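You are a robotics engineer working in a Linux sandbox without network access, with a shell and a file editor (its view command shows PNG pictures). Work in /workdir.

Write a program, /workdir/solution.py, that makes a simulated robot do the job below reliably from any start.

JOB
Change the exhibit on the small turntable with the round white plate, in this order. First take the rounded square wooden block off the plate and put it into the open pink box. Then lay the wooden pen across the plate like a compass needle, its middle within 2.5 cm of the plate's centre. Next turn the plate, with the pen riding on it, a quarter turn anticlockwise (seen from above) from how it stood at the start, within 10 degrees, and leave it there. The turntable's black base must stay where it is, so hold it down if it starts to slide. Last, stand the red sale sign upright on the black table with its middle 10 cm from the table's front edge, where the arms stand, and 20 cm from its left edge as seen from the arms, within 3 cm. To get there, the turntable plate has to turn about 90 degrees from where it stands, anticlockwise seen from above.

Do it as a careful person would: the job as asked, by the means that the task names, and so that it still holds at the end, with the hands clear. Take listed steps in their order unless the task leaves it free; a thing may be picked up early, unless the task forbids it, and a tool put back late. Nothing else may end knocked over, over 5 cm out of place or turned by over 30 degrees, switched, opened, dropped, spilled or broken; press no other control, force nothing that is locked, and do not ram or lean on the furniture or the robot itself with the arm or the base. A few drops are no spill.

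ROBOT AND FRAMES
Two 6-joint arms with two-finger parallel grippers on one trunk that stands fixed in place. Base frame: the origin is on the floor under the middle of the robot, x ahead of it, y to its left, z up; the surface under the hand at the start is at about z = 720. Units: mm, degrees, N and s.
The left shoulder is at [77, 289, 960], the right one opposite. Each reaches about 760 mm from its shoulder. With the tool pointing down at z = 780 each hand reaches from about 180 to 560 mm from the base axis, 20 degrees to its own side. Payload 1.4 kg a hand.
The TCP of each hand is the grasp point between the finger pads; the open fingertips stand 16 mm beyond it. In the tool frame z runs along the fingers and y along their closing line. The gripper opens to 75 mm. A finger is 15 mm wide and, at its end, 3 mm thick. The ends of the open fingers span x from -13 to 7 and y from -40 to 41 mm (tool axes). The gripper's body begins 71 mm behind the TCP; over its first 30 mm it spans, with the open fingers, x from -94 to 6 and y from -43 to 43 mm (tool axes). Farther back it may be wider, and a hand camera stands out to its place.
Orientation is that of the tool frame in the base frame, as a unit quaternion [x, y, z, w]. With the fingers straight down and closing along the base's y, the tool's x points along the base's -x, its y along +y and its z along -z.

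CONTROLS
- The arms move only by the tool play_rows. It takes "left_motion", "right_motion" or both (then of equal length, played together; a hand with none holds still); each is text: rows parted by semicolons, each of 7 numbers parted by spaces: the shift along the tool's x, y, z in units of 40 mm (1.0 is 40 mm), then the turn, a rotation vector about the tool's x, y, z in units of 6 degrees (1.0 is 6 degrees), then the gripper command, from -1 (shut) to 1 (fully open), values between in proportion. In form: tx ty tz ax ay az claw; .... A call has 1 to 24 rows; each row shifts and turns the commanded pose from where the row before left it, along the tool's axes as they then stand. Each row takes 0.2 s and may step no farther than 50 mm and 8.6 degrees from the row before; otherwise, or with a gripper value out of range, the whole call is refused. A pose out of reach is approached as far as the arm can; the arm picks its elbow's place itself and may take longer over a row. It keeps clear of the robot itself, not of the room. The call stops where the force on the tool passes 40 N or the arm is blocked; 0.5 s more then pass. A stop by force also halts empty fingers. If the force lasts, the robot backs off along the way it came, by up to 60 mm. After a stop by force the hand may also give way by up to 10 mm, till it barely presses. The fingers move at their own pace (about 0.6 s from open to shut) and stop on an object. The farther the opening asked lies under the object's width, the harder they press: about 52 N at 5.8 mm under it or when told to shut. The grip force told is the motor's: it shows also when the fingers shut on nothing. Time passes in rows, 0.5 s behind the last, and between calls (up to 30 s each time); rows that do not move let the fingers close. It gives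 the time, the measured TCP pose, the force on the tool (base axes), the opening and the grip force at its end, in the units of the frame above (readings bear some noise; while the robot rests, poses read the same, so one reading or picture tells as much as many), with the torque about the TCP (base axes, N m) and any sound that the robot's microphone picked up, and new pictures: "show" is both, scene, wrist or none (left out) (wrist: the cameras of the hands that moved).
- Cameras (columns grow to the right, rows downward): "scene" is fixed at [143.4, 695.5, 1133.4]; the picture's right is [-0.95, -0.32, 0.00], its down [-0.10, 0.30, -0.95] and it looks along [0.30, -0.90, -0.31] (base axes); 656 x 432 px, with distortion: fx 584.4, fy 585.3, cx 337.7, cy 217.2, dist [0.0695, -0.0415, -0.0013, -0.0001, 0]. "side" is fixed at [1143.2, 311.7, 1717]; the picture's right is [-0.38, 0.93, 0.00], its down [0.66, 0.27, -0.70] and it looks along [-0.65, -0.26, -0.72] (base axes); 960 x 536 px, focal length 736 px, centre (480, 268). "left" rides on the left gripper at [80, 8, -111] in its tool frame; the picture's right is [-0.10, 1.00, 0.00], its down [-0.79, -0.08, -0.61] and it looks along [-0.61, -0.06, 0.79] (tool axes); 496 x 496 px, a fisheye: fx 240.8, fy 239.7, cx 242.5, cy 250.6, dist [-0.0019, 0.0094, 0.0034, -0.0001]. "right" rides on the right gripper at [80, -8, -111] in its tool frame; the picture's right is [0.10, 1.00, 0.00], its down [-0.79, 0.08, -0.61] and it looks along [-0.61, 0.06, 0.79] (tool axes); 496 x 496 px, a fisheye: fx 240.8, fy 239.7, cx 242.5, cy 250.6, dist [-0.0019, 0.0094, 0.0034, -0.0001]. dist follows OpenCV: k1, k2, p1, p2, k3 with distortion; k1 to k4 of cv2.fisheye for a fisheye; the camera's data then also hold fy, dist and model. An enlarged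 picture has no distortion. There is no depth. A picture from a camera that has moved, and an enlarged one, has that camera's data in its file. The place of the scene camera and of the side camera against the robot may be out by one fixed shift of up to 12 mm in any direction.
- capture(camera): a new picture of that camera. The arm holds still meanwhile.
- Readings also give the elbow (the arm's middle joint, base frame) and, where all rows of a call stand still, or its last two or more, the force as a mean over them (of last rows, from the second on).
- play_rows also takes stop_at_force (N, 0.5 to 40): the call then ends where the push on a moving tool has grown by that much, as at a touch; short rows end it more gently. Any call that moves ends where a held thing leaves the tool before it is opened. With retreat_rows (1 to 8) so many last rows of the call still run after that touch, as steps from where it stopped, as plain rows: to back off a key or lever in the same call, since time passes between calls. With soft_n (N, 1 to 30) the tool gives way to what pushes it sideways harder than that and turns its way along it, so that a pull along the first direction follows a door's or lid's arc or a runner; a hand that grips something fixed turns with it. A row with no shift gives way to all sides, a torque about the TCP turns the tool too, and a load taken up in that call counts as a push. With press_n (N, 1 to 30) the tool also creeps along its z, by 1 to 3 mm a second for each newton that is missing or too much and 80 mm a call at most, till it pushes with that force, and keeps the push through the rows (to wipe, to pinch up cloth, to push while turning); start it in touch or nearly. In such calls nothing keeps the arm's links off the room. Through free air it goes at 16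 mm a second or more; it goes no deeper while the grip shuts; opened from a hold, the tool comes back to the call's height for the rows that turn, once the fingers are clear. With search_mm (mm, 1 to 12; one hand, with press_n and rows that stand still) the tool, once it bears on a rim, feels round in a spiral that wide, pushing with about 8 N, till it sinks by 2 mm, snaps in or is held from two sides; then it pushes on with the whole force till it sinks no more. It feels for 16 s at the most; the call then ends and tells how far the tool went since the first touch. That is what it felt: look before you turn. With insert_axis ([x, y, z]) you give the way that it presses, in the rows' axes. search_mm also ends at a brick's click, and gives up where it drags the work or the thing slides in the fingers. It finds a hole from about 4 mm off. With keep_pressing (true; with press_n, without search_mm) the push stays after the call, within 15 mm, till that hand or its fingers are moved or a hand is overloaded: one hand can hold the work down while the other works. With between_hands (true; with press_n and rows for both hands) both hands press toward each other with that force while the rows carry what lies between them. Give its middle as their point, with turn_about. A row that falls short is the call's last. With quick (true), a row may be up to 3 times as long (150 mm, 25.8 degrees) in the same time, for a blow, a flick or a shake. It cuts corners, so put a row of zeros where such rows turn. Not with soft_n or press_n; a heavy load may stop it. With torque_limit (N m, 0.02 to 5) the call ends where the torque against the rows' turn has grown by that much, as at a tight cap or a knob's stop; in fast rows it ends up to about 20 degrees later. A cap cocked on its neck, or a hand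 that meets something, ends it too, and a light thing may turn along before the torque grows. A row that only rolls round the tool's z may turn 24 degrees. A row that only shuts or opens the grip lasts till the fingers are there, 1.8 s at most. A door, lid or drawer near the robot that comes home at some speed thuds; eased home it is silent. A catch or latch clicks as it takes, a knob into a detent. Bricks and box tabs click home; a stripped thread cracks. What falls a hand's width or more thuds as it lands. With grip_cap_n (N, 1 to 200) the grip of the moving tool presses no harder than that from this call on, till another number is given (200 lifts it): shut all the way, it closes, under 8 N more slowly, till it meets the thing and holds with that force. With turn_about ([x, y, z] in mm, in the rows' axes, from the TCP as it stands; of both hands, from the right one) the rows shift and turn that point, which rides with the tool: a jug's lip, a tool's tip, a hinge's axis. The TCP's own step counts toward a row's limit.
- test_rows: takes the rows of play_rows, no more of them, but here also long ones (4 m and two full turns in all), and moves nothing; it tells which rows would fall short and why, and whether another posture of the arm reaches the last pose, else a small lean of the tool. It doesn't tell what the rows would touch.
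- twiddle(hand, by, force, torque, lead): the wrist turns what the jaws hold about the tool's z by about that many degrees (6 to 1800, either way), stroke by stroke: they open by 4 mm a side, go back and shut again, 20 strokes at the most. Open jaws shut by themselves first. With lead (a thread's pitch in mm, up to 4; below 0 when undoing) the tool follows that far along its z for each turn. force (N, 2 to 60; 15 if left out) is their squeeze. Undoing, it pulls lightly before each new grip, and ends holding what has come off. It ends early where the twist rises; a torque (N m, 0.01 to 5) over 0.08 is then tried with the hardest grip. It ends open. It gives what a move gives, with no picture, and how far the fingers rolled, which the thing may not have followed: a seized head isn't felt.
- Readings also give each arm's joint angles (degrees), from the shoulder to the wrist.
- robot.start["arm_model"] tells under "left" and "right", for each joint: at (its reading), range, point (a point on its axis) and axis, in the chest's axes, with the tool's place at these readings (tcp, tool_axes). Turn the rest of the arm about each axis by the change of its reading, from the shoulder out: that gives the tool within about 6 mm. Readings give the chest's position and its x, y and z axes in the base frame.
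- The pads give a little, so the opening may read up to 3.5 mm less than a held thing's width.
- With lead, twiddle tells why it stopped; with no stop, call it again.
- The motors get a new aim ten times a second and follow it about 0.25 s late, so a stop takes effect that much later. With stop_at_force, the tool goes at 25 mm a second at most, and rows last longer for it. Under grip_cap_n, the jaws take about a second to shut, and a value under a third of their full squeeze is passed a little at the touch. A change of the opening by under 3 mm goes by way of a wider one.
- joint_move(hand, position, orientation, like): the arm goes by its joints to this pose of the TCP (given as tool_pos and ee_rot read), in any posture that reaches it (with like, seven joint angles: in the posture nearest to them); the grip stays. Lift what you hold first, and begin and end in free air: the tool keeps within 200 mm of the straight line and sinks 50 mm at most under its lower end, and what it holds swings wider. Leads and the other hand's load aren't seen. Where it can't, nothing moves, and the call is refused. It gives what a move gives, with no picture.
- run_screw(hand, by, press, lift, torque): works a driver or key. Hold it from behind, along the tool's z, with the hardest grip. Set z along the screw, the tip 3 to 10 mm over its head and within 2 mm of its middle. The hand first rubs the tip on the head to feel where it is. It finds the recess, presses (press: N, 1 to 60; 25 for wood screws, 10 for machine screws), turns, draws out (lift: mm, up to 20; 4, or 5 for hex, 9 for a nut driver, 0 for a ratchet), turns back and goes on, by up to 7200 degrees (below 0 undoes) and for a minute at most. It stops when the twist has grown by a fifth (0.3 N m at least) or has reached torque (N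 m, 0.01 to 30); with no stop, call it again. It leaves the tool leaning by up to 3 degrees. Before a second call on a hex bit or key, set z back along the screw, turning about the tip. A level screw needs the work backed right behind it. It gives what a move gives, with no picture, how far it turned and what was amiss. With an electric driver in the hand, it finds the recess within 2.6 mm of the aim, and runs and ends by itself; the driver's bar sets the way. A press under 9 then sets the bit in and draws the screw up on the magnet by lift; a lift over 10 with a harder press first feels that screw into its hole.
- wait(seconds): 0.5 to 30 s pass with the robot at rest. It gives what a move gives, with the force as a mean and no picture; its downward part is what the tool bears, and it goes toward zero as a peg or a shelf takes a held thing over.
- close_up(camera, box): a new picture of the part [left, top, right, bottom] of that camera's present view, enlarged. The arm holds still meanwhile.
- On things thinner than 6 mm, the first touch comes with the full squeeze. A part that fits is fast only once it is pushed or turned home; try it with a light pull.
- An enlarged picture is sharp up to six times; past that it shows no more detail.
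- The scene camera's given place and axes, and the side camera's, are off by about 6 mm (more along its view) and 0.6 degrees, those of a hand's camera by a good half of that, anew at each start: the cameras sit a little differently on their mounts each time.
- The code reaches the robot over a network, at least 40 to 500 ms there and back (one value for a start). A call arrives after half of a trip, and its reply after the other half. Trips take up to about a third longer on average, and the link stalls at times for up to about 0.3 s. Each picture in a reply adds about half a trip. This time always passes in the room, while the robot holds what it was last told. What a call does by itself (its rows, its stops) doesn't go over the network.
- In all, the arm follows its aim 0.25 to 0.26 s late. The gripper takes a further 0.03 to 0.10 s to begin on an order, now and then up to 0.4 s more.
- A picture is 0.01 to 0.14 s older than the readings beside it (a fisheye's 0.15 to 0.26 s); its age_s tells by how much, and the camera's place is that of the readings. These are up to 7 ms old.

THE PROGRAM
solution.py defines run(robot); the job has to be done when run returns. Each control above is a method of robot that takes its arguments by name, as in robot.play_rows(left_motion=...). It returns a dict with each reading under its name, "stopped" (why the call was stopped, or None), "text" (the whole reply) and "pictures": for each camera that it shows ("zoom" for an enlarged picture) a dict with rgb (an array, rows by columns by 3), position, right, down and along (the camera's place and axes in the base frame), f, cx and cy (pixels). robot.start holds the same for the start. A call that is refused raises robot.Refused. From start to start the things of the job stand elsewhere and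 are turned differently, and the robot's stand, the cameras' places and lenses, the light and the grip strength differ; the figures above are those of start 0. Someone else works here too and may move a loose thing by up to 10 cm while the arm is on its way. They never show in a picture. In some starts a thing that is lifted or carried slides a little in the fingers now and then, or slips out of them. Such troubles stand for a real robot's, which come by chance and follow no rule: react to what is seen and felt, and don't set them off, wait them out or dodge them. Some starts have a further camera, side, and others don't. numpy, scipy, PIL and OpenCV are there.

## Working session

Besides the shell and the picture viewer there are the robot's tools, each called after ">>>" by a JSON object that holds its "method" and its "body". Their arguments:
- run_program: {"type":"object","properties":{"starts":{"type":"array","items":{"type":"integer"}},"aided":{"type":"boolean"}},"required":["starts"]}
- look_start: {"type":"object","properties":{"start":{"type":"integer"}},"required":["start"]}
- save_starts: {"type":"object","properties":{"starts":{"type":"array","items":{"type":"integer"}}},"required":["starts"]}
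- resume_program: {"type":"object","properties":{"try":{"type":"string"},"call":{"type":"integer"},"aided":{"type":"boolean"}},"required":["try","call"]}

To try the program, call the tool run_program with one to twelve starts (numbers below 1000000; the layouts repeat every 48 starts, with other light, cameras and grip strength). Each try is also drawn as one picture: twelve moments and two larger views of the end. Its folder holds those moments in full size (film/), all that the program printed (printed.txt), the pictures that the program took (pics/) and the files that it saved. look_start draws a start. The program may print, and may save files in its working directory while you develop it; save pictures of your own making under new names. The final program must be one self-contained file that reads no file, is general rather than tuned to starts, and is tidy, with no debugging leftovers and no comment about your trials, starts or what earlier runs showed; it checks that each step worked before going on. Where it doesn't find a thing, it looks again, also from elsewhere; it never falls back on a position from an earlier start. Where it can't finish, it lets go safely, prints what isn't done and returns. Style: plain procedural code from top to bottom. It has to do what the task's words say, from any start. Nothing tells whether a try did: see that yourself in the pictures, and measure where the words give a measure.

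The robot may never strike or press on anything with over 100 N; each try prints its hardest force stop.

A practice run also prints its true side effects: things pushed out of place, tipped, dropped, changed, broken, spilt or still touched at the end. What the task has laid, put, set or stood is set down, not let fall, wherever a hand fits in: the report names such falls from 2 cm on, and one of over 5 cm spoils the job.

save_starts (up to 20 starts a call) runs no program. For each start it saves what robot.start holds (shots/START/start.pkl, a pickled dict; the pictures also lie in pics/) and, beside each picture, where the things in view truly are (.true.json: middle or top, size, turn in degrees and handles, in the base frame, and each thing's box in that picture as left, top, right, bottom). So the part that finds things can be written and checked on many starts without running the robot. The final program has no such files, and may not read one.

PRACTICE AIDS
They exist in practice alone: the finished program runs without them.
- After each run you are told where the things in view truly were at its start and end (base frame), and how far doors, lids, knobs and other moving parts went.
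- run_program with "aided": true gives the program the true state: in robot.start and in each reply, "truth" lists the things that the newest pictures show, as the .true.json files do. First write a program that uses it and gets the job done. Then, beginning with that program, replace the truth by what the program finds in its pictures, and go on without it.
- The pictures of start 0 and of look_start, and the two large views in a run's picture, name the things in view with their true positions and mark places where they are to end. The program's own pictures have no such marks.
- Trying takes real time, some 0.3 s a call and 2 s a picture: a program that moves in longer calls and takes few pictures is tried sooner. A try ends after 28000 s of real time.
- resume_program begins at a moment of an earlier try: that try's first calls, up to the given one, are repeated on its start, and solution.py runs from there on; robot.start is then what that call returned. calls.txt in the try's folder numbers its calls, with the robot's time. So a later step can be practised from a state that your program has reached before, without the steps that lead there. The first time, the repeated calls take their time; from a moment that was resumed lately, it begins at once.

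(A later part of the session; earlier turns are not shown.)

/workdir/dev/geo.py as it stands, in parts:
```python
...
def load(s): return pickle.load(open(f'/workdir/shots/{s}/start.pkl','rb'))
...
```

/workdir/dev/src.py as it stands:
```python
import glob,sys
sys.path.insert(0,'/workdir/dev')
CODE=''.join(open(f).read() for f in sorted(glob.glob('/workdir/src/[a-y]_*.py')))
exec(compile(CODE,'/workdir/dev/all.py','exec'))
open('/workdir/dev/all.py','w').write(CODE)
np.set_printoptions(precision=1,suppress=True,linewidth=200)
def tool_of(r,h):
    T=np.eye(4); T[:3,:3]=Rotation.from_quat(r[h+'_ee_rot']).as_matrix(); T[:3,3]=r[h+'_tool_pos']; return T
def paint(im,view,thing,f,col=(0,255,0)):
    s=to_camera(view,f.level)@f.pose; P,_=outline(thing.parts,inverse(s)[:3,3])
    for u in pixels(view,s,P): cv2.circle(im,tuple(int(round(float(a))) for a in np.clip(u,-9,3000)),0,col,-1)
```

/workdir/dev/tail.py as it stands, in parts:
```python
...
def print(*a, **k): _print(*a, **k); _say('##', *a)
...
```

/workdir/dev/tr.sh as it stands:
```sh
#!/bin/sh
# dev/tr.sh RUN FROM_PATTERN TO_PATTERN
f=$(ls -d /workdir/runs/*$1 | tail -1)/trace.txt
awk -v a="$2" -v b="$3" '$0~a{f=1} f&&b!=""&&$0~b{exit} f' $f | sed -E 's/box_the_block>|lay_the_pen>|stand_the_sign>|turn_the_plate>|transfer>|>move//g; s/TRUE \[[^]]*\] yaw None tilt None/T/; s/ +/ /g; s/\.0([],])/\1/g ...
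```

>>> {"method": "run_program", "body": {"starts": [20,25,27,28,29,30,32,34,35,36,37,38], "aided": true}}

```text
start 20: the program ran to its end; ended at 219 s after 147 calls; force stops 0; side effects: none; picture: runs/015_start20/film.png
truly, at the start (base frame, mm): wooden soap bar middle [480.0, -110.0, 782.0], turned -90.0 degrees; gift box top [454.0, -396.0, 724.0], turned -62.0 degrees; wooden pen middle [402.0, 202.0, 741.0], turned 0.0 degrees; show turntable top top [480.0, -100.0, 762.0], turned -90.0 degrees; turntable plate middle [480.0, -100.0, 758.0], turned to 0.0 degrees (shut 0.0, open 360.0); sale sign middle [592.0, 112.0, 805.0], turned -90.0 degrees; display table front strip top [405.0, -350.0, 720.0], turned -90.0 degrees; show turntable middle [461.0, -100.0, 736.0], turned -90.0 degrees; turntable key middle [368.0, -100.0, 745.0], slid to -0.0 (shut 0.0, open 3.0); gift box middle [454.0, -396.0, 746.0], turned -62.0 degrees; near case latch middle [733.0, -374.0, 888.0], turned to 176.0 degrees (shut 0.0, open 176.0)
truly, at the end (base frame, mm): wooden soap bar middle [454.0, -400.0, 743.0], turned 172.0 degrees; gift box top [454.0, -398.0, 724.0], turned -62.0 degrees; wooden pen middle [477.0, -102.0, 783.0], turned 47.0 degrees; show turntable top top [480.0, -100.0, 762.0], turned 0.0 degrees; turntable plate middle [480.0, -100.0, 758.0], turned to 89.8 degrees (shut 0.0, open 360.0); sale sign middle [364.0, 130.0, 805.0], turned -90.0 degrees; display table front strip top [405.0, -350.0, 720.0], turned -90.0 degrees; show turntable middle [461.0, -100.0, 736.0], turned -90.0 degrees; gift box middle [454.0, -398.0, 746.0], turned -62.0 degrees; turntable key middle [368.0, -100.0, 745.0], slid to -0.0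 (shut 0.0, open 3.0); near case latch middle [733.0, -374.0, 888.0], turned to 176.0 degrees (shut 0.0, open 176.0)
truly, parts that move: turntable plate turns from 0 (shut) to 360 (open) degrees: 0 at the start, -4.2 to 89.8 on the way, 89.8 at the end; turntable key slides from 0 (shut) to 3 (open) mm: -0 at the start, -0 to -0 on the way, -0 at the end; near case latch turns from 0 (shut) to 176 (open) degrees: 176 at the start, 176 to 176 on the way, 176 at the end; near stay arm turns from -4 (shut) to 175 (open) degrees: -0 at the start, -0 to -0 on the way, -0 at the end
sign off by [ 0. 18.] 0
setback: the sign isn't at its place
sign off by [4. 8.] 1
done
calls 147 pictures 35 cpu 22

start 25: the program ran to its end; ended at 189 s after 130 calls; force stops 0; side effects: none; picture: runs/015_start25/film.png
truly, at the start (base frame, mm): wooden soap bar middle [480.0, -110.0, 782.0], turned -90.0 degrees; gift box top [422.0, -349.0, 724.0], turned 12.0 degrees; wooden pen middle [428.0, 61.0, 741.0], turned 0.0 degrees; show turntable top top [480.0, -100.0, 762.0], turned -90.0 degrees; turntable plate middle [480.0, -100.0, 758.0], turned to 0.0 degrees (shut 0.0, open 360.0); sale sign middle [646.0, 127.0, 805.0], turned -90.0 degrees; display table front strip top [405.0, -350.0, 720.0], turned -90.0 degrees; show turntable middle [461.0, -100.0, 736.0], turned -90.0 degrees; turntable key middle [368.0, -100.0, 745.0], slid to -0.0 (shut 0.0, open 3.0); gift box middle [422.0, -349.0, 746.0], turned 12.0 degrees; near case latch middle [733.0, -374.0, 888.0], turned to 176.0 degrees (shut 0.0, open 176.0)
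truly, at the end (base frame, mm): wooden soap bar middle [423.0, -349.0, 743.0], turned 175.0 degrees; gift box top [423.0, -349.0, 724.0], turned 12.0 degrees; wooden pen middle [481.0, -102.0, 783.0], turned 45.0 degrees; show turntable top top [480.0, -100.0, 762.0], turned -2.0 degrees; turntable plate middle [480.0, -100.0, 758.0], turned to 87.9 degrees (shut 0.0, open 360.0); sale sign middle [357.0, 121.0, 805.0], turned -90.0 degrees; display table front strip top [405.0, -350.0, 720.0], turned -90.0 degrees; show turntable middle [461.0, -100.0, 736.0], turned -90.0 degrees; gift box middle [423.0, -349.0, 746.0], turned 12.0 degrees; turntable key middle [368.0, -100.0, 745.0], slid to -0.0 (shut 0.0, open 3.0); near case latch middle [733.0, -374.0, 888.0], turned to 176.0 degrees (shut 0.0, open 176.0)
truly, parts that move: turntable plate turns from 0 (shut) to 360 (open) degrees: 0 at the start, -4.7 to 87.9 on the way, 87.9 at the end; turntable key slides from 0 (shut) to 3 (open) mm: -0 at the start, -0 to -0 on the way, -0 at the end; near case latch turns from 0 (shut) to 176 (open) degrees: 176 at the start, 176 to 176 on the way, 176 at the end; near stay arm turns from -4 (shut) to 175 (open) degrees: -0 at the start, -0 to -0 on the way, -0 at the end
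sign off by [-3. -2.] 0
done
calls 130 pictures 33 cpu 16

start 27: the program ran to its end; ended at 223 s after 133 calls; force stops 0; side effects: none; picture: runs/015_start27/film.png
truly, at the start (base frame, mm): wooden soap bar middle [430.0, -110.0, 782.0], turned -90.0 degrees; gift box top [384.0, -413.0, 724.0], turned 11.0 degrees; wooden pen middle [335.0, 159.0, 741.0], turned 0.0 degrees; show turntable top top [430.0, -100.0, 762.0], turned -90.0 degrees; turntable plate middle [430.0, -100.0, 758.0], turned to 0.0 degrees (shut 0.0, open 360.0); sale sign middle [596.0, 77.0, 805.0], turned -90.0 degrees; display table front strip top [355.0, -350.0, 720.0], turned -90.0 degrees; show turntable middle [411.0, -100.0, 736.0], turned -90.0 degrees; turntable key middle [318.0, -100.0, 745.0], slid to -0.0 (shut 0.0, open 3.0); gift box middle [384.0, -413.0, 746.0], turned 11.0 degrees; near case latch middle [683.0, -374.0, 888.0], turned to 176.0 degrees (shut 0.0, open 176.0)
truly, at the end (base frame, mm): wooden soap bar middle [385.0, -415.0, 743.0], turned 171.0 degrees; gift box top [388.0, -414.0, 724.0], turned 11.0 degrees; wooden pen middle [430.0, -102.0, 783.0], turned 44.0 degrees; show turntable top top [430.0, -100.0, 762.0], turned -1.0 degrees; turntable plate middle [430.0, -100.0, 758.0], turned to 89.5 degrees (shut 0.0, open 360.0); sale sign middle [315.0, 131.0, 805.0], turned -90.0 degrees; display table front strip top [355.0, -350.0, 720.0], turned -90.0 degrees; show turntable middle [411.0, -100.0, 736.0], turned -90.0 degrees; gift box middle [388.0, -414.0, 746.0], turned 11.0 degrees; turntable key middle [318.0, -100.0, 745.0], slid to -0.0 (shut 0.0, open 3.0); near case latch middle [683.0, -374.0,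 888.0], turned to 176.0 degrees (shut 0.0, open 176.0)
truly, parts that move: turntable plate turns from 0 (shut) to 360 (open) degrees: 0 at the start, 0 to 89.5 on the way, 89.5 at the end; turntable key slides from 0 (shut) to 3 (open) mm: -0 at the start, -0 to -0 on the way, -0 at the end; near case latch turns from 0 (shut) to 176 (open) degrees: 176 at the start, 176 to 176 on the way, 176 at the end; near stay arm turns from -4 (shut) to 175 (open) degrees: -0 at the start, -0 to -0 on the way, -0 at the end
sign off by [7. 4.] 0
done
calls 133 pictures 35 cpu 20

start 28: the program ran to its end; ended at 182 s after 125 calls; force stops 0; side effects: none; picture: runs/015_start28/film.png
truly, at the start (base frame, mm): wooden soap bar middle [430.0, -60.0, 782.0], turned -90.0 degrees; gift box top [377.0, -385.0, 724.0], turned -157.0 degrees; wooden pen middle [351.0, 219.0, 741.0], turned 0.0 degrees; show turntable top top [430.0, -50.0, 762.0], turned -90.0 degrees; turntable plate middle [430.0, -50.0, 758.0], turned to 0.0 degrees (shut 0.0, open 360.0); sale sign middle [677.0, 73.0, 805.0], turned -90.0 degrees; display table front strip top [355.0, -300.0, 720.0], turned -90.0 degrees; show turntable middle [411.0, -50.0, 736.0], turned -90.0 degrees; turntable key middle [318.0, -50.0, 745.0], slid to -0.0 (shut 0.0, open 3.0); gift box middle [377.0, -385.0, 746.0], turned -157.0 degrees; near case latch middle [683.0, -324.0, 888.0], turned to 176.0 degrees (shut 0.0, open 176.0)
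truly, at the end (base frame, mm): wooden soap bar middle [377.0, -386.0, 743.0], turned 173.0 degrees; gift box top [378.0, -385.0, 724.0], turned -157.0 degrees; wooden pen middle [430.0, -53.0, 783.0], turned 52.0 degrees; show turntable top top [430.0, -50.0, 762.0], turned -1.0 degrees; turntable plate middle [430.0, -50.0, 758.0], turned to 88.6 degrees (shut 0.0, open 360.0); sale sign middle [315.0, 171.0, 805.0], turned -90.0 degrees; display table front strip top [355.0, -300.0, 720.0], turned -90.0 degrees; show turntable middle [411.0, -50.0, 736.0], turned -90.0 degrees; gift box middle [378.0, -385.0, 746.0], turned -157.0 degrees; turntable key middle [318.0, -50.0, 745.0], slid to -0.0 (shut 0.0, open 3.0); near case latch middle [683.0, -324.0, 888.0], turned to 176.0 degrees (shut 0.0, open 176.0); near stay arm middle [538.0, -694.0, 982.0], turned to -0.0 degrees (shut -4.0, open 175.0)
truly, parts that move: turntable plate turns from 0 (shut) to 360 (open) degrees: 0 at the start, -0.4 to 88.6 on the way, 88.6 at the end; turntable key slides from 0 (shut) to 3 (open) mm: -0 at the start, -0 to -0 on the way, -0 at the end; near case latch turns from 0 (shut) to 176 (open) degrees: 176 at the start, 176 to 176 on the way, 176 at the end; near stay arm turns from -4 (shut) to 175 (open) degrees: -0 at the start, -0 to -0 on the way, -0 at the end
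sign off by [ 5. -1.] 0
done
calls 125 pictures 33 cpu 15

start 29: the program ran to its end; ended at 216 s after 137 calls; force stops 0; side effects: none; picture: runs/015_start29/film.png
truly, at the start (base frame, mm): wooden soap bar middle [430.0, -60.0, 782.0], turned -90.0 degrees; gift box top [289.0, -309.0, 724.0], turned 83.0 degrees; wooden pen middle [335.0, 176.0, 741.0], turned 0.0 degrees; show turntable top top [430.0, -50.0, 762.0], turned -90.0 degrees; turntable plate middle [430.0, -50.0, 758.0], turned to 0.0 degrees (shut 0.0, open 360.0); sale sign middle [541.0, 104.0, 805.0], turned -90.0 degrees; display table front strip top [355.0, -300.0, 720.0], turned -90.0 degrees; show turntable middle [411.0, -50.0, 736.0], turned -90.0 degrees; turntable key middle [318.0, -50.0, 745.0], slid to -0.0 (shut 0.0, open 3.0); gift box middle [289.0, -309.0, 746.0], turned 83.0 degrees; near case latch middle [683.0, -324.0, 888.0], turned to 176.0 degrees (shut 0.0, open 176.0)
truly, at the end (base frame, mm): wooden soap bar middle [289.0, -310.0, 743.0], turned -118.0 degrees; gift box top [289.0, -309.0, 724.0], turned 83.0 degrees; wooden pen middle [430.0, -51.0, 783.0], turned 47.0 degrees; show turntable top top [430.0, -50.0, 762.0], turned 0.0 degrees; turntable plate middle [430.0, -50.0, 758.0], turned to 89.6 degrees (shut 0.0, open 360.0); sale sign middle [310.0, 172.0, 805.0], turned -90.0 degrees; display table front strip top [355.0, -300.0, 720.0], turned -90.0 degrees; show turntable middle [411.0, -50.0, 736.0], turned -90.0 degrees; gift box middle [289.0, -309.0, 746.0], turned 83.0 degrees; turntable key middle [318.0, -50.0, 745.0], slid to -0.0 (shut 0.0, open 3.0); near case latch middle [683.0, -324.0, 888.0], turned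 to 176.0 degrees (shut 0.0, open 176.0); near stay arm middle [538.0, -694.0, 982.0], turned to -0.0 degrees (shut -4.0, open 175.0)
truly, parts that move: turntable plate turns from 0 (shut) to 360 (open) degrees: 0 at the start, -6.6 to 89.7 on the way, 89.6 at the end; turntable key slides from 0 (shut) to 3 (open) mm: -0 at the start, -0 to -0 on the way, -0 at the end; near case latch turns from 0 (shut) to 176 (open) degrees: 176 at the start, 176 to 176 on the way, 176 at the end; near stay arm turns from -4 (shut) to 175 (open) degrees: -0 at the start, -0 to -0 on the way, -0 at the end
setback: the fingers missed the block
sign off by [ 1. -1.] 0
done
calls 137 pictures 34 cpu 19

start 30: the program ran to its end; ended at 279 s after 195 calls; force stops 0; side effects: none; picture: runs/015_start30/film.png
truly, at the start (base frame, mm): wooden soap bar middle [430.0, -110.0, 782.0], turned -90.0 degrees; gift box top [371.0, -366.0, 724.0], turned -60.0 degrees; wooden pen middle [371.0, 40.0, 741.0], turned 0.0 degrees; show turntable top top [430.0, -100.0, 762.0], turned -90.0 degrees; turntable plate middle [430.0, -100.0, 758.0], turned to 0.0 degrees (shut 0.0, open 360.0); sale sign middle [585.0, -17.0, 805.0], turned -90.0 degrees; display table front strip top [355.0, -350.0, 720.0], turned -90.0 degrees; show turntable middle [411.0, -100.0, 736.0], turned -90.0 degrees; turntable key middle [318.0, -100.0, 745.0], slid to -0.0 (shut 0.0, open 3.0); gift box middle [371.0, -366.0, 746.0], turned -60.0 degrees
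truly, at the end (base frame, mm): wooden soap bar middle [373.0, -370.0, 743.0], turned 170.0 degrees; gift box top [374.0, -369.0, 724.0], turned -60.0 degrees; wooden pen middle [426.0, -101.0, 783.0], turned 40.0 degrees; show turntable top top [430.0, -100.0, 762.0], turned -1.0 degrees; turntable plate middle [430.0, -100.0, 758.0], turned to 88.7 degrees (shut 0.0, open 360.0); sale sign middle [308.0, 111.0, 805.0], turned -89.0 degrees; display table front strip top [355.0, -350.0, 720.0], turned -90.0 degrees; show turntable middle [411.0, -100.0, 736.0], turned -90.0 degrees; gift box middle [374.0, -369.0, 746.0], turned -60.0 degrees; turntable key middle [318.0, -100.0, 745.0], slid to -0.0 (shut 0.0, open 3.0); near case latch middle [683.0, -374.0, 888.0], turned to 176.0 degrees (shut 0.0, open 176.0)
truly, parts that move: turntable plate turns from 0 (shut) to 360 (open) degrees: 0 at the start, -3.5 to 89.5 on the way, 88.7 at the end; turntable key slides from 0 (shut) to 3 (open) mm: -0 at the start, -0 to -0 on the way, -0 at the end; near case latch turns from 0 (shut) to 176 (open) degrees: 176 at the start, 176 to 176 on the way, 176 at the end; near stay arm turns from -4 (shut) to 175 (open) degrees: -0 at the start, -0 to -0 on the way, -0 at the end
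sign off by [ -2. -21.] 3
setback: the sign isn't at its place
sign off by [  1. -16.] 2
setback: the sign isn't at its place
sign off by [  1. -13.] 2
done
calls 195 pictures 53 cpu 30

start 32: the program ran to its end; ended at 181 s after 121 calls; force stops 0; side effects: none; picture: runs/015_start32/film.png
truly, at the start (base frame, mm): wooden soap bar middle [430.0, -10.0, 782.0], turned -90.0 degrees; gift box top [394.0, -272.0, 724.0], turned -80.0 degrees; wooden pen middle [446.0, 240.0, 741.0], turned 0.0 degrees; show turntable top top [430.0, 0.0, 762.0], turned -90.0 degrees; turntable plate middle [430.0, 0.0, 758.0], turned to 0.0 degrees (shut 0.0, open 360.0); sale sign middle [646.0, 147.0, 805.0], turned -90.0 degrees; display table front strip top [355.0, -250.0, 720.0], turned -90.0 degrees; show turntable middle [411.0, 0.0, 736.0], turned -90.0 degrees; turntable key middle [318.0, 0.0, 745.0], slid to -0.0 (shut 0.0, open 3.0); gift box middle [394.0, -272.0, 746.0], turned -80.0 degrees; near case latch middle [683.0, -274.0, 888.0], turned to 176.0 degrees (shut 0.0, open 176.0)
truly, at the end (base frame, mm): wooden soap bar middle [395.0, -273.0, 743.0], turned -177.0 degrees; gift box top [397.0, -271.0, 724.0], turned -80.0 degrees; wooden pen middle [427.0, -2.0, 783.0], turned 47.0 degrees; show turntable top top [430.0, 0.0, 762.0], turned -1.0 degrees; turntable plate middle [430.0, 0.0, 758.0], turned to 88.6 degrees (shut 0.0, open 360.0); sale sign middle [316.0, 217.0, 805.0], turned -89.0 degrees; display table front strip top [355.0, -250.0, 720.0], turned -90.0 degrees; show turntable middle [411.0, 0.0, 736.0], turned -90.0 degrees; gift box middle [397.0, -271.0, 746.0], turned -80.0 degrees; near case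 latch middle [683.0, -274.0, 888.0], turned to 176.0 degrees (shut 0.0, open 176.0); turntable key middle [318.0, 0.0, 745.0], slid to -0.0 (shut 0.0, open 3.0); near stay arm middle [538.0, -644.0, 982.0], turned to -0.0 degrees (shut -4.0, open 175.0); wooden perfume bottle middle [656.0, -604.0, 928.0], turned 92.0 degrees; large wooden spanner middle [737.0, -468.0, 931.0], turned 1.0 degrees
truly, parts that move: turntable plate turns from 0 (shut) to 360 (open) degrees: 0 at the start, -7.5 to 88.6 on the way, 88.6 at the end; turntable key slides from 0 (shut) to 3 (open) mm: -0 at the start, -0 to -0 on the way, -0 at the end; near case latch turns from 0 (shut) to 176 (open) degrees: 176 at the start, 176 to 176 on the way, 176 at the end; near stay arm turns from -4 (shut) to 175 (open) degrees: -0 at the start, -0 to -0 on the way, -0 at the end
sign off by [ 6. -3.] 1
done
calls 121 pictures 32 cpu 14

start 34: the program ran to its end; ended at 200 s after 130 calls; force stops 0; side effects: none; picture: runs/015_start34/film.png
truly, at the start (base frame, mm): wooden soap bar middle [480.0, -110.0, 782.0], turned -90.0 degrees; gift box top [425.0, -416.0, 724.0], turned -5.0 degrees; wooden pen middle [420.0, 29.0, 741.0], turned 0.0 degrees; show turntable top top [480.0, -100.0, 762.0], turned -90.0 degrees; turntable plate middle [480.0, -100.0, 758.0], turned to 0.0 degrees (shut 0.0, open 360.0); sale sign middle [661.0, 101.0, 805.0], turned -90.0 degrees; display table front strip top [405.0, -350.0, 720.0], turned -90.0 degrees; show turntable middle [461.0, -100.0, 736.0], turned -90.0 degrees; turntable key middle [368.0, -100.0, 745.0], slid to -0.0 (shut 0.0, open 3.0); gift box middle [425.0, -416.0, 746.0], turned -5.0 degrees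; near case latch middle [733.0, -374.0, 888.0], turned to 176.0 degrees (shut 0.0, open 176.0)
truly, at the end (base frame, mm): wooden soap bar middle [425.0, -418.0, 743.0], turned 171.0 degrees; gift box top [427.0, -417.0, 724.0], turned -5.0 degrees; wooden pen middle [478.0, -102.0, 783.0], turned 47.0 degrees; show turntable top top [480.0, -100.0, 762.0], turned -1.0 degrees; turntable plate middle [480.0, -100.0, 758.0], turned to 88.5 degrees (shut 0.0, open 360.0); sale sign middle [356.0, 131.0, 805.0], turned -91.0 degrees; display table front strip top [405.0, -350.0, 720.0], turned -90.0 degrees; show turntable middle [461.0, -100.0, 736.0], turned -90.0 degrees; gift box middle [427.0, -417.0, 746.0], turned -5.0 degrees; turntable key middle [368.0, -100.0, 745.0], slid to -0.0 (shut 0.0, open 3.0); near case latch middle [733.0, -374.0, 888.0], turned to 176.0 degrees (shut 0.0, open 176.0)
truly, parts that move: turntable plate turns from 0 (shut) to 360 (open) degrees: 0 at the start, -6.7 to 88.5 on the way, 88.5 at the end; turntable key slides from 0 (shut) to 3 (open) mm: -0 at the start, -0 to -0 on the way, -0 at the end; near case latch turns from 0 (shut) to 176 (open) degrees: 176 at the start, 176 to 176 on the way, 176 at the end; near stay arm turns from -4 (shut) to 175 (open) degrees: -0 at the start, -0 to -0 on the way, -0 at the end
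sign off by [-2. 11.] 0
done
calls 130 pictures 34 cpu 19

start 35: the program ran to its end; ended at 244 s after 170 calls; force stops 0; side effects: none; picture: runs/015_start35/film.png
truly, at the start (base frame, mm): wooden soap bar middle [430.0, -60.0, 782.0], turned -90.0 degrees; gift box top [386.0, -402.0, 724.0], turned 98.0 degrees; wooden pen middle [320.0, 173.0, 741.0], turned 0.0 degrees; show turntable top top [430.0, -50.0, 762.0], turned -90.0 degrees; turntable plate middle [430.0, -50.0, 758.0], turned to 0.0 degrees (shut 0.0, open 360.0); sale sign middle [674.0, -43.0, 805.0], turned -90.0 degrees; display table front strip top [355.0, -300.0, 720.0], turned -90.0 degrees; show turntable middle [411.0, -50.0, 736.0], turned -90.0 degrees; turntable key middle [318.0, -50.0, 745.0], slid to -0.0 (shut 0.0, open 3.0); gift box middle [386.0, -402.0, 746.0], turned 98.0 degrees; near case latch middle [683.0, -324.0, 888.0], turned to 176.0 degrees (shut 0.0, open 176.0)
truly, at the end (base frame, mm): wooden soap bar middle [390.0, -407.0, 743.0], turned 170.0 degrees; gift box top [390.0, -404.0, 724.0], turned 99.0 degrees; wooden pen middle [429.0, -46.0, 783.0], turned 154.0 degrees; show turntable top top [430.0, -50.0, 762.0], turned -1.0 degrees; turntable plate middle [430.0, -50.0, 758.0], turned to 88.5 degrees (shut 0.0, open 360.0); sale sign middle [319.0, 161.0, 805.0], turned -90.0 degrees; display table front strip top [355.0, -300.0, 720.0], turned -90.0 degrees; show turntable middle [411.0, -50.0, 736.0], turned -90.0 degrees; gift box middle [390.0, -404.0, 746.0], turned 99.0 degrees; turntable key middle [318.0, -50.0, 745.0], slid to -0.0 (shut 0.0, open 3.0); near case latch middle [683.0, -324.0, 888.0],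 turned to 176.0 degrees (shut 0.0, open 176.0); near stay arm middle [538.0, -694.0, 982.0], turned to -0.0 degrees (shut -4.0, open 175.0)
truly, parts that move: turntable plate turns from 0 (shut) to 360 (open) degrees: 0 at the start, -3.9 to 107.9 on the way, 88.5 at the end; turntable key slides from 0 (shut) to 3 (open) mm: -0 at the start, -0 to -0 on the way, -0 at the end; near case latch turns from 0 (shut) to 176 (open) degrees: 176 at the start, 176 to 176 on the way, 176 at the end; near stay arm turns from -4 (shut) to 175 (open) degrees: -0 at the start, -0 to -0 on the way, -0 at the end
sign off by [ 16. -11.] 5
setback: the sign isn't at its place
sign off by [ 9. -9.] 1
done
calls 170 pictures 41 cpu 22

start 36: the program ran to its end; ended at 181 s after 122 calls; force stops 0; side effects: none; picture: runs/015_start36/film.png
truly, at the start (base frame, mm): wooden soap bar middle [430.0, -110.0, 782.0], turned -90.0 degrees; gift box top [397.0, -451.0, 724.0], turned 112.0 degrees; wooden pen middle [376.0, 36.0, 741.0], turned 0.0 degrees; show turntable top top [430.0, -100.0, 762.0], turned -90.0 degrees; turntable plate middle [430.0, -100.0, 758.0], turned to 0.0 degrees (shut 0.0, open 360.0); sale sign middle [654.0, 21.0, 805.0], turned -90.0 degrees; display table front strip top [355.0, -350.0, 720.0], turned -90.0 degrees; show turntable middle [411.0, -100.0, 736.0], turned -90.0 degrees; turntable key middle [318.0, -100.0, 745.0], slid to -0.0 (shut 0.0, open 3.0); gift box middle [397.0, -451.0, 746.0], turned 112.0 degrees
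truly, at the end (base frame, mm): wooden soap bar middle [400.0, -453.0, 743.0], turned 169.0 degrees; gift box top [400.0, -452.0, 724.0], turned 112.0 degrees; wooden pen middle [429.0, -102.0, 783.0], turned 47.0 degrees; show turntable top top [430.0, -100.0, 762.0], turned -2.0 degrees; turntable plate middle [430.0, -100.0, 758.0], turned to 88.2 degrees (shut 0.0, open 360.0); sale sign middle [308.0, 115.0, 805.0], turned -91.0 degrees; display table front strip top [355.0, -350.0, 720.0], turned -90.0 degrees; show turntable middle [411.0, -100.0, 736.0], turned -90.0 degrees; gift box middle [400.0, -452.0, 746.0], turned 112.0 degrees; turntable key middle [318.0, -100.0, 745.0], slid to -0.0 (shut 0.0, open 3.0)
truly, parts that move: turntable plate turns from 0 (shut) to 360 (open) degrees: 0 at the start, -1 to 88.2 on the way, 88.2 at the end; turntable key slides from 0 (shut) to 3 (open) mm: -0 at the start, -0 to -0 on the way, -0 at the end; near case latch turns from 0 (shut) to 176 (open) degrees: 176 at the start, 176 to 176 on the way, 176 at the end; near stay arm turns from -4 (shut) to 175 (open) degrees: -0 at the start, -0 to -0 on the way, -0 at the end
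sign off by [-1. -7.] -1
done
calls 122 pictures 32 cpu 17

start 37: the program ran to its end; ended at 200 s after 135 calls; force stops 0; side effects: none; picture: runs/015_start37/film.png
truly, at the start (base frame, mm): wooden soap bar middle [480.0, -110.0, 782.0], turned -90.0 degrees; gift box top [425.0, -419.0, 724.0], turned 0.0 degrees; wooden pen middle [492.0, 141.0, 741.0], turned 0.0 degrees; show turntable top top [480.0, -100.0, 762.0], turned -90.0 degrees; turntable plate middle [480.0, -100.0, 758.0], turned to 0.0 degrees (shut 0.0, open 360.0); sale sign middle [627.0, 60.0, 805.0], turned -90.0 degrees; display table front strip top [405.0, -350.0, 720.0], turned -90.0 degrees; show turntable middle [461.0, -100.0, 736.0], turned -90.0 degrees; turntable key middle [368.0, -100.0, 745.0], slid to -0.0 (shut 0.0, open 3.0); gift box middle [425.0, -419.0, 746.0], turned 0.0 degrees; near case latch middle [733.0, -374.0, 888.0], turned to 176.0 degrees (shut 0.0, open 176.0)
truly, at the end (base frame, mm): wooden soap bar middle [428.0, -423.0, 743.0], turned 170.0 degrees; gift box top [431.0, -421.0, 724.0], turned 0.0 degrees; wooden pen middle [476.0, -103.0, 783.0], turned 38.0 degrees; show turntable top top [480.0, -100.0, 762.0], turned -1.0 degrees; turntable plate middle [480.0, -100.0, 758.0], turned to 88.8 degrees (shut 0.0, open 360.0); sale sign middle [362.0, 120.0, 805.0], turned -90.0 degrees; display table front strip top [405.0, -350.0, 720.0], turned -90.0 degrees; show turntable middle [461.0, -100.0, 736.0], turned -90.0 degrees; gift box middle [431.0, -421.0, 746.0], turned 0.0 degrees; turntable key middle [368.0, -100.0, 745.0], slid to -0.0 (shut 0.0, open 3.0); near case latch middle [733.0, -374.0, 888.0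], turned to 176.0 degrees (shut 0.0, open 176.0)
truly, parts that move: turntable plate turns from 0 (shut) to 360 (open) degrees: 0 at the start, -5.9 to 89.1 on the way, 88.8 at the end; turntable key slides from 0 (shut) to 3 (open) mm: -0 at the start, -0 to -0 on the way, -0 at the end; near case latch turns from 0 (shut) to 176 (open) degrees: 176 at the start, 176 to 176 on the way, 176 at the end; near stay arm turns from -4 (shut) to 175 (open) degrees: -0 at the start, -0 to -0 on the way, -0 at the end
sign off by [3. 0.] 1
done
calls 135 pictures 33 cpu 17

start 38: the program ran to its end; ended at 194 s after 129 calls; force stops 0; side effects: none; picture: runs/015_start38/film.png
truly, at the start (base frame, mm): wooden soap bar middle [430.0, -60.0, 782.0], turned -90.0 degrees; gift box top [304.0, -391.0, 724.0], turned 163.0 degrees; wooden pen middle [458.0, 76.0, 741.0], turned 0.0 degrees; show turntable top top [430.0, -50.0, 762.0], turned -90.0 degrees; turntable plate middle [430.0, -50.0, 758.0], turned to 0.0 degrees (shut 0.0, open 360.0); sale sign middle [559.0, 187.0, 805.0], turned -90.0 degrees; display table front strip top [355.0, -300.0, 720.0], turned -90.0 degrees; show turntable middle [411.0, -50.0, 736.0], turned -90.0 degrees; turntable key middle [318.0, -50.0, 745.0], slid to -0.0 (shut 0.0, open 3.0); gift box middle [304.0, -391.0, 746.0], turned 163.0 degrees; near case latch middle [683.0, -324.0, 888.0], turned to 176.0 degrees (shut 0.0, open 176.0)
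truly, at the end (base frame, mm): wooden soap bar middle [313.0, -399.0, 743.0], turned -129.0 degrees; gift box top [316.0, -398.0, 724.0], turned 163.0 degrees; wooden pen middle [427.0, -50.0, 783.0], turned 48.0 degrees; show turntable top top [430.0, -50.0, 762.0], turned 1.0 degrees; turntable plate middle [430.0, -50.0, 758.0], turned to 90.6 degrees (shut 0.0, open 360.0); sale sign middle [312.0, 168.0, 805.0], turned -90.0 degrees; display table front strip top [355.0, -300.0, 720.0], turned -90.0 degrees; show turntable middle [411.0, -50.0, 736.0], turned -90.0 degrees; gift box middle [316.0, -398.0, 746.0], turned 163.0 degrees; turntable key middle [318.0, -50.0, 745.0], slid to -0.0 (shut 0.0, open 3.0); near case latch middle [683.0, -324.0, 888.0], turned to 176.0 degrees (shut 0.0, open 176.0); near stay arm middle [538.0, -694.0, 982.0], turned to -0.0 degrees (shut -4.0, open 175.0)
truly, parts that move: turntable plate turns from 0 (shut) to 360 (open) degrees: 0 at the start, -7.7 to 91.6 on the way, 90.6 at the end; turntable key slides from 0 (shut) to 3 (open) mm: -0 at the start, -0 to -0 on the way, -0 at the end; near case latch turns from 0 (shut) to 176 (open) degrees: 176 at the start, 176 to 176 on the way, 176 at the end; near stay arm turns from -4 (shut) to 175 (open) degrees: -0 at the start, -0 to -0 on the way, -0 at the end
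sign off by [ 3. -6.] 0
done
calls 129 pictures 34 cpu 19
```

```bash
cd /workdir && dev/tr.sh 015_start30 'stand_the_sign' 'check_the' | grep -E ' L;|##|set_down 1' | cut -c1-300; dev/tr.sh 015_start35 'lay_the_pen' 'stand_the' | cut -c1-260
```

```text
110 L; plate q0.96 at [432.1 -89.3 762. ] T 88.7; sign q0.98 at [583.6 1. 720. ] yaw 92 tilt 0 TRUE [585, -17, 805] yaw -90.0 tilt 0 ; level [ 0. 0.3 -3.5]
114 L; plate q0.92 at [433.8 -93.6 762. ] T 88.7; sign q0.98 at [587.7 -11.4 720. ] yaw 91 tilt 0 TRUE [585, -17, 805] yaw -90.0 tilt 0 ; level [ 3.9 0.5 -5.5]
116 L; plate q0.89 at [436.3 -91.9 762. ] T 88.7; sign q0.99 at [589.1 -9.7 720. ] yaw 91 tilt 0 TRUE [585, -17, 805] yaw -90.0 tilt 0 ; level [ 2.1 0.6 -5.8]
124 L; held q0.92/0.97 [585.6 -8.3 726.2] yaw 91 tilt 2 change [-4. -4.1 0.2 -0. -0. -0.2] TRUE ([582, -13, 809], -90, 2); plate q0.93 at [439.1 -96.6 762. ] T 88.7; level [ 0.7 0.6 -5.7]
127 L; held q0.92/0.94 [471.8 87.8 730.1] yaw 93 tilt 4 change [10.9 -1.1 -0.3 -0. -0. -0.4] TRUE ([476, 72, 811], -87, 4); plate q0.85 at [435.6 -93.7 762. ] T 88.7; level [ 1.9 0.9 -5.6]
130 L; held q0.90/0.94 [343.9 113.3 738.5] yaw 93 tilt 2 change [ 3.1 -0.3 -0. -0. -0. -0.3] TRUE ([345, 96, 815], -87, 2); plate q0.91 at [ 366.5 -425.3 762. ] T 88.7; level [ 0.4 0.2 -1.5]
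133 L; held q0.93/0.95 [292.2 120.1 742. ] yaw 94 tilt 0 change [ 0.6 -0.2 -0. -0. -0. -0.1] TRUE ([297, 104, 822], -86, 5); plate q0.87 at [ 371.5 -433.3 762. ] T 88.7; level [-0.8 -0.5 -1.9]
134-134 l set_down 1 [291 116 877] y-85 p65 err [ 0.2 -0. 0.1] 0.3 gap 5.6 F [0 1 0]
139-139 l set_down 1 [293 123 940] y-85 p66 err [0.2 1. 1.7] 1.0 gap 74.9 F [ 0 -1 -2]
142 L; plate q0.98 at [443. -83.8 762. ] T 88.7; table q0.87 at [199.1 320.8 720. ] yaw 4 tilt 0; sign q0.99 at [310.2 107. 720. ] yaw 97 tilt 0 TRUE [307, 102, 805] yaw -87.0 tilt 0 ; level [-0.7 0.3 -2.5]
## sign off by [ -2. -21.] 3
## setback: the sign isn't at its place
144 L; plate q0.88 at [448.7 -87.9 762. ] T 88.7; sign q0.96 at [317.5 101.2 720. ] yaw 97 tilt 0 TRUE [307, 102, 805] yaw -87.0 tilt 0 ; level [ 2.4 1.9 -2.2]
147 L; plate q0.90 at [438.3 -78.9 762. ] T 88.7; sign q0.95 at [309.2 109.8 720. ] yaw 96 tilt 0 TRUE [307, 102, 805] yaw -87.0 tilt 0 ; level [ 3.3 0.6 -3.4]
150 L; plate q0.91 at [437.4 -73. 762. ] T 88.7; sign q0.95 at [308. 116.7 720. ] yaw 96 tilt 0 TRUE [307, 102, 805] yaw -87.0 tilt 0 ; level [ 3.1 -0.5 -3.6]
157 L; held q0.87/0.97 [306.1 122.5 740.9] yaw 95 tilt 0 change [ 4.7 0.4 -0. -0. -0. -1.3] TRUE ([307, 107, 806], -87, 1); plate q0.99 at [439.9 -80.1 762. ] T 88.7; level [ 1.9 0.2 -3.6]
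158-159 l set_down 1 [311 127 870] y-85 p14 err [-1.8 -0.7 4.7] 0.5 gap 5.6 F [-1 -2 9]
162-162 l set_down 1 [315 131 940] y-85 p14 err [ 1.2 -1.8 -0.2] 0.3 gap 74.9 F [ 1 0 -3]
165 L; plate q0.94 at [443. -85.1 762. ] T 88.7; table q0.85 at [198.2 320.9 720. ] yaw 4 tilt 0; sign q0.98 at [311.2 111. 720. ] yaw 96 tilt 0 TRUE [308, 107, 805] yaw -88.0 tilt 0 ; level [-0.2 0.5 -2.6]
## sign off by [ 1. -16.] 2
## setback: the sign isn't at its place
167 L; plate q0.89 at [450. -87.1 762. ] T 88.7; sign q0.96 at [319.1 106.2 720. ] yaw 96 tilt 0 TRUE [308, 107, 805] yaw -88.0 tilt 0 ; level [ 2.8 2. -2.3]
171 L; plate q0.90 at [440.4 -76.4 762. ] T 88.7; sign q0.95 at [310.9 116.3 720. ] yaw 95 tilt 0 TRUE [308, 107, 805] yaw -88.0 tilt 0 ; level [ 3.3 0.8 -3.4]
173 L; plate q0.91 at [437.6 -73.7 762. ] T 88.7; sign q0.96 at [309.1 121.4 720. ] yaw 95 tilt 0 TRUE [308, 107, 805] yaw -88.0 tilt 0 ; level [ 2.9 -0.4 -3.6]
180 L; held q0.88/0.98 [307.2 126.5 741.8] yaw 94 tilt 0 change [ 4.6 0.6 -0. -0. -0. -0.9] TRUE ([307, 112, 805], -88, 1); plate q0.99 at [439.2 -80.3 762. ] T 88.7; level [ 1.4 0. -3.6]
181-182 l set_down 1 [309 126 870] y-86 p15 err [-0.5 -0.2 5.3] 0.4 gap 5.6 F [ 0 -2 11]
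185-185 l set_down 1 [312 128 939] y-86 p15 err [ 1.5 -2. 0.1] 1.0 gap 74.9 F [ 0 0 -2]
188 L; plate q0.94 at [442.9 -85.1 762. ] T 88.7; table q0.85 at [198.6 320.8 720. ] yaw 3 tilt 0; sign q0.98 at [311.8 114.8 720. ] yaw 95 tilt 0 TRUE [308, 111, 805] yaw -89.0 tilt 0 ; level [-0.6 0.4 -2.7]
## sign off by [ 1. -13.] 2
36-36 r find>take_over>park>travel 1 [ 320 -310 980] y0 p15 err [ 0.3 -0.3 -0.3] 0.5 gap 35.9 F [-3 -1 -2]37 L; plate q0.96 at [451.2 -38. 762. ] T 0.3; pen q0.96 at [330.1 173. 720. ] yaw 4 tilt 0 TRUE [320, 173, 741] yaw 0.0 tilt 0 ; level [-6.1 2. 2.4]
38-38 l pick_up>advance 11 [325 173 836] y4 p15 err [-0.8 -0.4 -0.2] 0.3 gap 75.0 F [-1 1 2]
39 L; plate q0.99 at [440.3 -51.2 762. ] T 0.3; pen q0.96 at [319.6 162.2 720. ] yaw 3 tilt 0 TRUE [320, 173, 741] yaw 0.0 tilt 0 ; level [-6.3 4.1 2.4]
40-40 l pick_up 1 [326 163 787] y3 p0 err [ 1.3 -0.7 0.4] 0.5 gap 50.9 F [-3 1 0]
41-41 l pick_up 1 [326 163 762] y3 p0 err [-1.4 1. 0.5] 0.2 gap 50.9 F [ 0 -1 1]
43-43 l pick_up 1 [324 164 801] y4 p0 err [ 0.8 0.6 -0.6] 0.5 gap 5.9 F [ 0 0 -4]
44 L; held q0.63/0.95 [322.1 162. 755.7] yaw 4 tilt 8 change [ 2.1 -1. -3.7 0.3 -8.7 0.1] TRUE ([321, 170, 774], -1, 4); plate q1.00 at [443. -48.8 762. ] T 0.3; level [-6.4 2.9 2.1]
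45-45 l carry>advance 19 [444 -39 836] y68 p9 err [-0.9 -0.4 1.7] 0.6 gap 5.9 F [-6 5 0]
46 L; held q0.91/0.94 [442.7 -49.8 793.7] yaw 68 tilt 0 change [-0.3 -0.4 -0. 0. -0. 0.2] TRUE ([439, -41, 805], 63, 4); plate q0.98 at [434.3 -58.1 762. ] T 0.3; level [-13.2 3.7 1.4]
47-47 l set_down 1 [436 -48 820] y66 p9 err [ 1. 0.6 -0.5] 0.3 gap 5.9 F [0 0 1]
48-48 l set_down>lower 1 [436 -48 815] y66 p9 err [-0.1 -0.5 -1.1] 0.2 gap 5.9 F [-2 2 3]
49-49 l set_down>lower 1 [436 -48 809] y66 p9 err [1.9 0.1 5. ] 0.4 gap 5.9 F [ 2 -2 3]
50-50 l set_down>lower 1 [436 -48 809] y66 p9 err [ 1.1 -1.9 5. ] 0.7 gap 5.9 F [ 5 -2 5]
52-52 l set_down 1 [435 -47 886] y66 p9 err [ 0.2 1.5 -1.9] 0.5 gap 35.9 F [ 0 0 -2]
53-53 l inspect_exhibit>read_plate>travel 2 [434 -53 894] y-43 p25 err [-1. -1. -0.2] 0.3 gap 35.9 F [ 0 1 -2]
54 L; plate q0.93 at [422.2 -60.6 762. ] T -3.2; pen q0.96 at [426.7 -60.4 762. ] yaw 65 tilt 0 TRUE [434, -49, 783] yaw 62.0 tilt 0 ; level [-13.9 5.4 0.3]
56-56 l inspect_exhibit>read_plate>travel 1 [434 -53 894] y-43 p25 err [-0.9 -1. -0.1] 0.2 gap 35.9 F [ 4 -5 0]
57 L; plate q0.94 at [423.9 -57.7 762. ] T -3.2; pen q0.95 at [428.4 -57.4 762. ] yaw 65 tilt 0 TRUE [434, -49, 783] yaw 62.0 tilt 0 ; level [-14.2 5.5 0.2]
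60-60 l push_plate_round>travel 1 [487 -30 838] y-45 p20 err [ 2.6 -0.4 3. ] 0.6 gap 0.0 F [-2 1 1]
61-62 l push_plate_round 1 [487 -30 784] y-45 p20 err [1.9 0.9 0.6] 0.2 gap 0.0 F [-7 4 0]
63-63 l push_plate_round 1 [489 -29 772] y-45 p20 err [ 1.5 -0.7 2.5] 0.4 gap 0.0 F [ 1 -1 3]
64-64 l push_plate_round 16 [392 7 774] y-45 p20 err [ 1.8 -1.6 -0.1] 0.2 gap 0.0 F [ 2 -2 0]
65-65 l push_plate_round 1 [394 6 851] y-44 p20 err [-2.3 2.2 -4.3] 0.8 gap 0.0 F [ 1 1 -2]
66-66 l inspect_exhibit>read_plate>travel 1 [434 -53 894] y-43 p25 err [ 0.3 -0.1 1.2] 0.1 gap 0.0 F [-5 5 -2]
67 L; plate q0.95 at [422.2 -59.8 762. ] T 79.8; pen q0.94 at [422.6 -57. 762. ] yaw 148 tilt 0 TRUE [429, -46, 783] yaw 145.0 tilt 0 ; level [-14. 5.3 -0.2]
70-70 l push_plate_round>travel 1 [403 10 838] y-45 p20 err [-1.2 0. -0.4] 0.3 gap 0.0 F [ 7 -7 -1]
71-71 l push_plate_round 1 [403 10 784] y-45 p20 err [ 0.5 -0.8 0.9] 0.3 gap 0.0 F [ 0 -1 2]
72-72 l push_plate_round 1 [403 9 772] y-45 p20 err [0.1 0.4 1.2] 0.0 gap 0.0 F [0 0 3]
73-73 l push_plate_round 2 [391 6 773] y-45 p20 err [ 2.5 -1.5 1.2] 0.8 gap 0.0 F [ 3 -2 0]
74-74 l push_plate_round 1 [393 4 851] y-45 p21 err [-1.2 0.1 -4.6] 1.0 gap 0.0 F [ 0 0 -2]
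75-76 l inspect_exhibit>read_plate>travel 1 [434 -53 894] y-43 p25 err [ 1.6 -2.7 2.1] 0.6 gap 0.0 F [ 4 -4 3]
77 L; plate q0.95 at [423.3 -60.7 762. ] T 86.4; pen q0.94 at [423.3 -57.9 762. ] yaw 154 tilt 0 TRUE [429, -46, 783] yaw 151.0 tilt 0 ; level [-14.5 5.6 0. ]
80-80 l push_plate_round>travel 1 [398 7 838] y-45 p20 err [-2.6 2.5 -1.7] 0.5 gap 0.0 F [ 2 -2 -1]
81-81 l push_plate_round 1 [398 7 784] y-45 p20 err [-0.3 -1.3 0.6] 0.2 gap 0.0 F [0 0 1]
82-82 l push_plate_round 1 [398 6 772] y-45 p20 err [ 0.5 -0.1 1.4] 0.1 gap 0.0 F [0 0 2]
83-83 l push_plate_round 1 [391 4 773] y-45 p20 err [ 3.5 -1.2 1. ] 0.9 gap 0.0 F [ 3 -3 0]
84-84 l push_plate_round 1 [391 4 774] y-45 p20 err [ 0.3 -1.7 -0. ] 0.7 gap 0.0 F [ 4 -2 -1]
85-85 l push_plate_round 1 [391 2 851] y-45 p21 err [-2.7 1.9 -3.7] 1.2 gap 0.0 F [ 0 1 -2]
86-86 l inspect_exhibit>read_plate>travel 1 [434 -53 894] y-43 p25 err [ 0.3 -1.2 -0.5] 0.4 gap 0.0 F [-6 5 -1]
87 L; plate q0.94 at [422.2 -59.9 762. ] T 90.3; pen q0.94 at [422. -57.2 762. ] yaw 158 tilt 0 TRUE [429, -46, 783] yaw 155.0 tilt 0 ; level [-13.5 5.4 -0.1]
```

```bash
cd /workdir && cat > dev/t_anchor.py <<'E'
import pickle,glob,re,sys,os,numpy as np
np.set_printoptions(precision=0,suppress=True)
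num=lambda s:np.array([float(x) for x in re.findall(r'-?[\d.]+',s)])
R=[]
for d in sorted(sum((glob.glob('/workdir/runs/'+p+'_*') for p in sys.argv[1:]),[])):
    T=open(d+'/trace.txt').read().split('\n'); st,L=pickle.load(open(d+'/log.pkl','rb'))
    pc=[t for t in st['truth'] if t['name']=='turntable plate'][0]['centre']; target=np.array(pc[:2])+[-120,220]
    plate=anchor=None; where=''; k=0
    for l in T:
        if 'LOOK' in l: where=l; seen=False
        m=re.match(r'    plate q\S+ at (\[.*?\])',l)
        if m:
            p=num(m.group(1))[:2]
            if np.linalg.norm(p-pc[:2])<60: plate=p; seen=True
        if re.match(r'    table q\S+ at',l): anchor=plate
        m=re.match(r'(\d+)-(\d+) l stand_the_sign>transfer>set_down>move 1 \[.*?\] y(\S+) p(\d+)',l)
        if m: last=(plate-anchor,m.group(4),seen)
        m=re.match(r'    sign q.*TRUE (\[.*?\])',l)
        if m and 'stand_the_sign>locate' in where:
            e=num(m.group(1))[:2]-target; k+=1
            print(d[14:],k,'p',last[1],last[2],'err',e,'anchored',e+last[0]); R.append((k,*e,*(e+last[0])))
R=np.array(R); np.set_printoptions(precision=1)
for s in R[:,0]==1,R[:,0]>1: print(s.sum(),np.sqrt((R[s,1:]**2).mean(0)),R[s,1:].mean(0))
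E
python dev/t_anchor.py '01[345]'; python dev/rl.py 015_start30 127 130 133
```

```text
013_start1 1 p 66 False err [12. 12.] anchored [12. 14.]
013_start1 2 p 15 True err [6. 1.] anchored [ 5. -2.]
013_start10 1 p 76 False err [ 14. -26.] anchored [ -5. -11.]
013_start10 2 p 15 True err [4. 1.] anchored [4. 1.]
013_start11 1 p 69 False err [ 11. -17.] anchored [ -1. -11.]
013_start11 2 p 15 True err [ 5. 16.] anchored [ 6. 12.]
013_start12 1 p 55 True err [ 9. 19.] anchored [ 6. 14.]
013_start12 2 p 15 True err [7. 7.] anchored [ 3. -2.]
013_start2 1 p 65 True err [  8. -11.] anchored [1. 2.]
013_start2 2 p 15 True err [-1.  1.] anchored [-1.  6.]
013_start4 1 p 75 False err [-1.  1.] anchored [15.  8.]
013_start5 1 p 68 True err [-61. -11.] anchored [-80. -12.]
013_start5 2 p 14 True err [ 2. 10.] anchored [-2.  8.]
013_start6 1 p 15 True err [12. -5.] anchored [2. 1.]
013_start7 1 p 25 True err [3. 5.] anchored [-2.  8.]
013_start8 1 p 77 False err [10. -8.] anchored [  8. -11.]
013_start8 2 p 15 True err [ 3. -4.] anchored [4. 9.]
014_start13 1 p 30 True err [12.  2.] anchored [1. 4.]
014_start14 1 p 46 False err [  4. -15.] anchored [ -0. -17.]
014_start14 2 p 15 True err [10.  1.] anchored [ 5. -1.]
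014_start15 1 p 81 False err [14. -6.] anchored [ 16. -22.]
014_start16 1 p 71 False err [-13.  -2.] anchored [ 2. 11.]
014_start16 2 p 15 True err [-11.   5.] anchored [0. 9.]
014_start17 1 p 65 True err [ 4. 11.] anchored [11. 11.]
014_start18 1 p 48 True err [-9. -3.] anchored [ 1. -6.]
014_start19 1 p 25 True err [5. 4.] anchored [-0.  6.]
014_start21 1 p 71 False err [-2. -6.] anchored [-8.  1.]
014_start22 1 p 75 False err [14.  8.] anchored [5. 5.]
014_start22 2 p 15 True err [ 8. -2.] anchored [ 8. -5.]
014_start23 1 p 46 True err [-1.  7.] anchored [-2.  6.]
014_start24 1 p 78 True err [ -4. -11.] anchored [ 30. -55.]
014_start24 2 p 15 True err [-10.  10.] anchored [-3. 13.]
015_start20 1 p 35 True err [ 0. 17.] anchored [-1.  7.]
015_start20 2 p 15 True err [ 4. 10.] anchored [3. 1.]
015_start25 1 p 41 True err [-3.  1.] anchored [-3.  6.]
015_start27 1 p 39 True err [ 5. 11.] anchored [ 6. 11.]
015_start28 1 p 66 True err [5. 1.] anchored [ 5. 12.]
015_start29 1 p 30 True err [0. 2.] anchored [-2.  6.]
015_start30 1 p 66 False err [ -3. -18.] anchored [  9. -23.]
015_start30 2 p 14 True err [ -2. -13.] anchored [-5. -9.]
015_start30 3 p 15 True err [-2. -9.] anchored [-6. -4.]
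015_start32 1 p 56 True err [ 6. -3.] anchored [4. 2.]
015_start34 1 p 45 True err [-4. 11.] anchored [2. 6.]
015_start35 1 p 71 False err [ 18. -17.] anchored [ -8. -17.]
015_start35 2 p 15 True err [ 9. -9.] anchored [ 2. -6.]
015_start36 1 p 71 False err [-2. -5.] anchored [15. -6.]
015_start37 1 p 46 True err [2. 0.] anchored [0. 6.]
015_start38 1 p 24 True err [ 2. -2.] anchored [ 3. -4.]
33 [13.4 10.6 16.4 14. ] [ 2.  -1.6  1.3 -1.4]
15 [6.5 8.1 4.3 7. ] [2.1 1.7 1.6 2. ]
```

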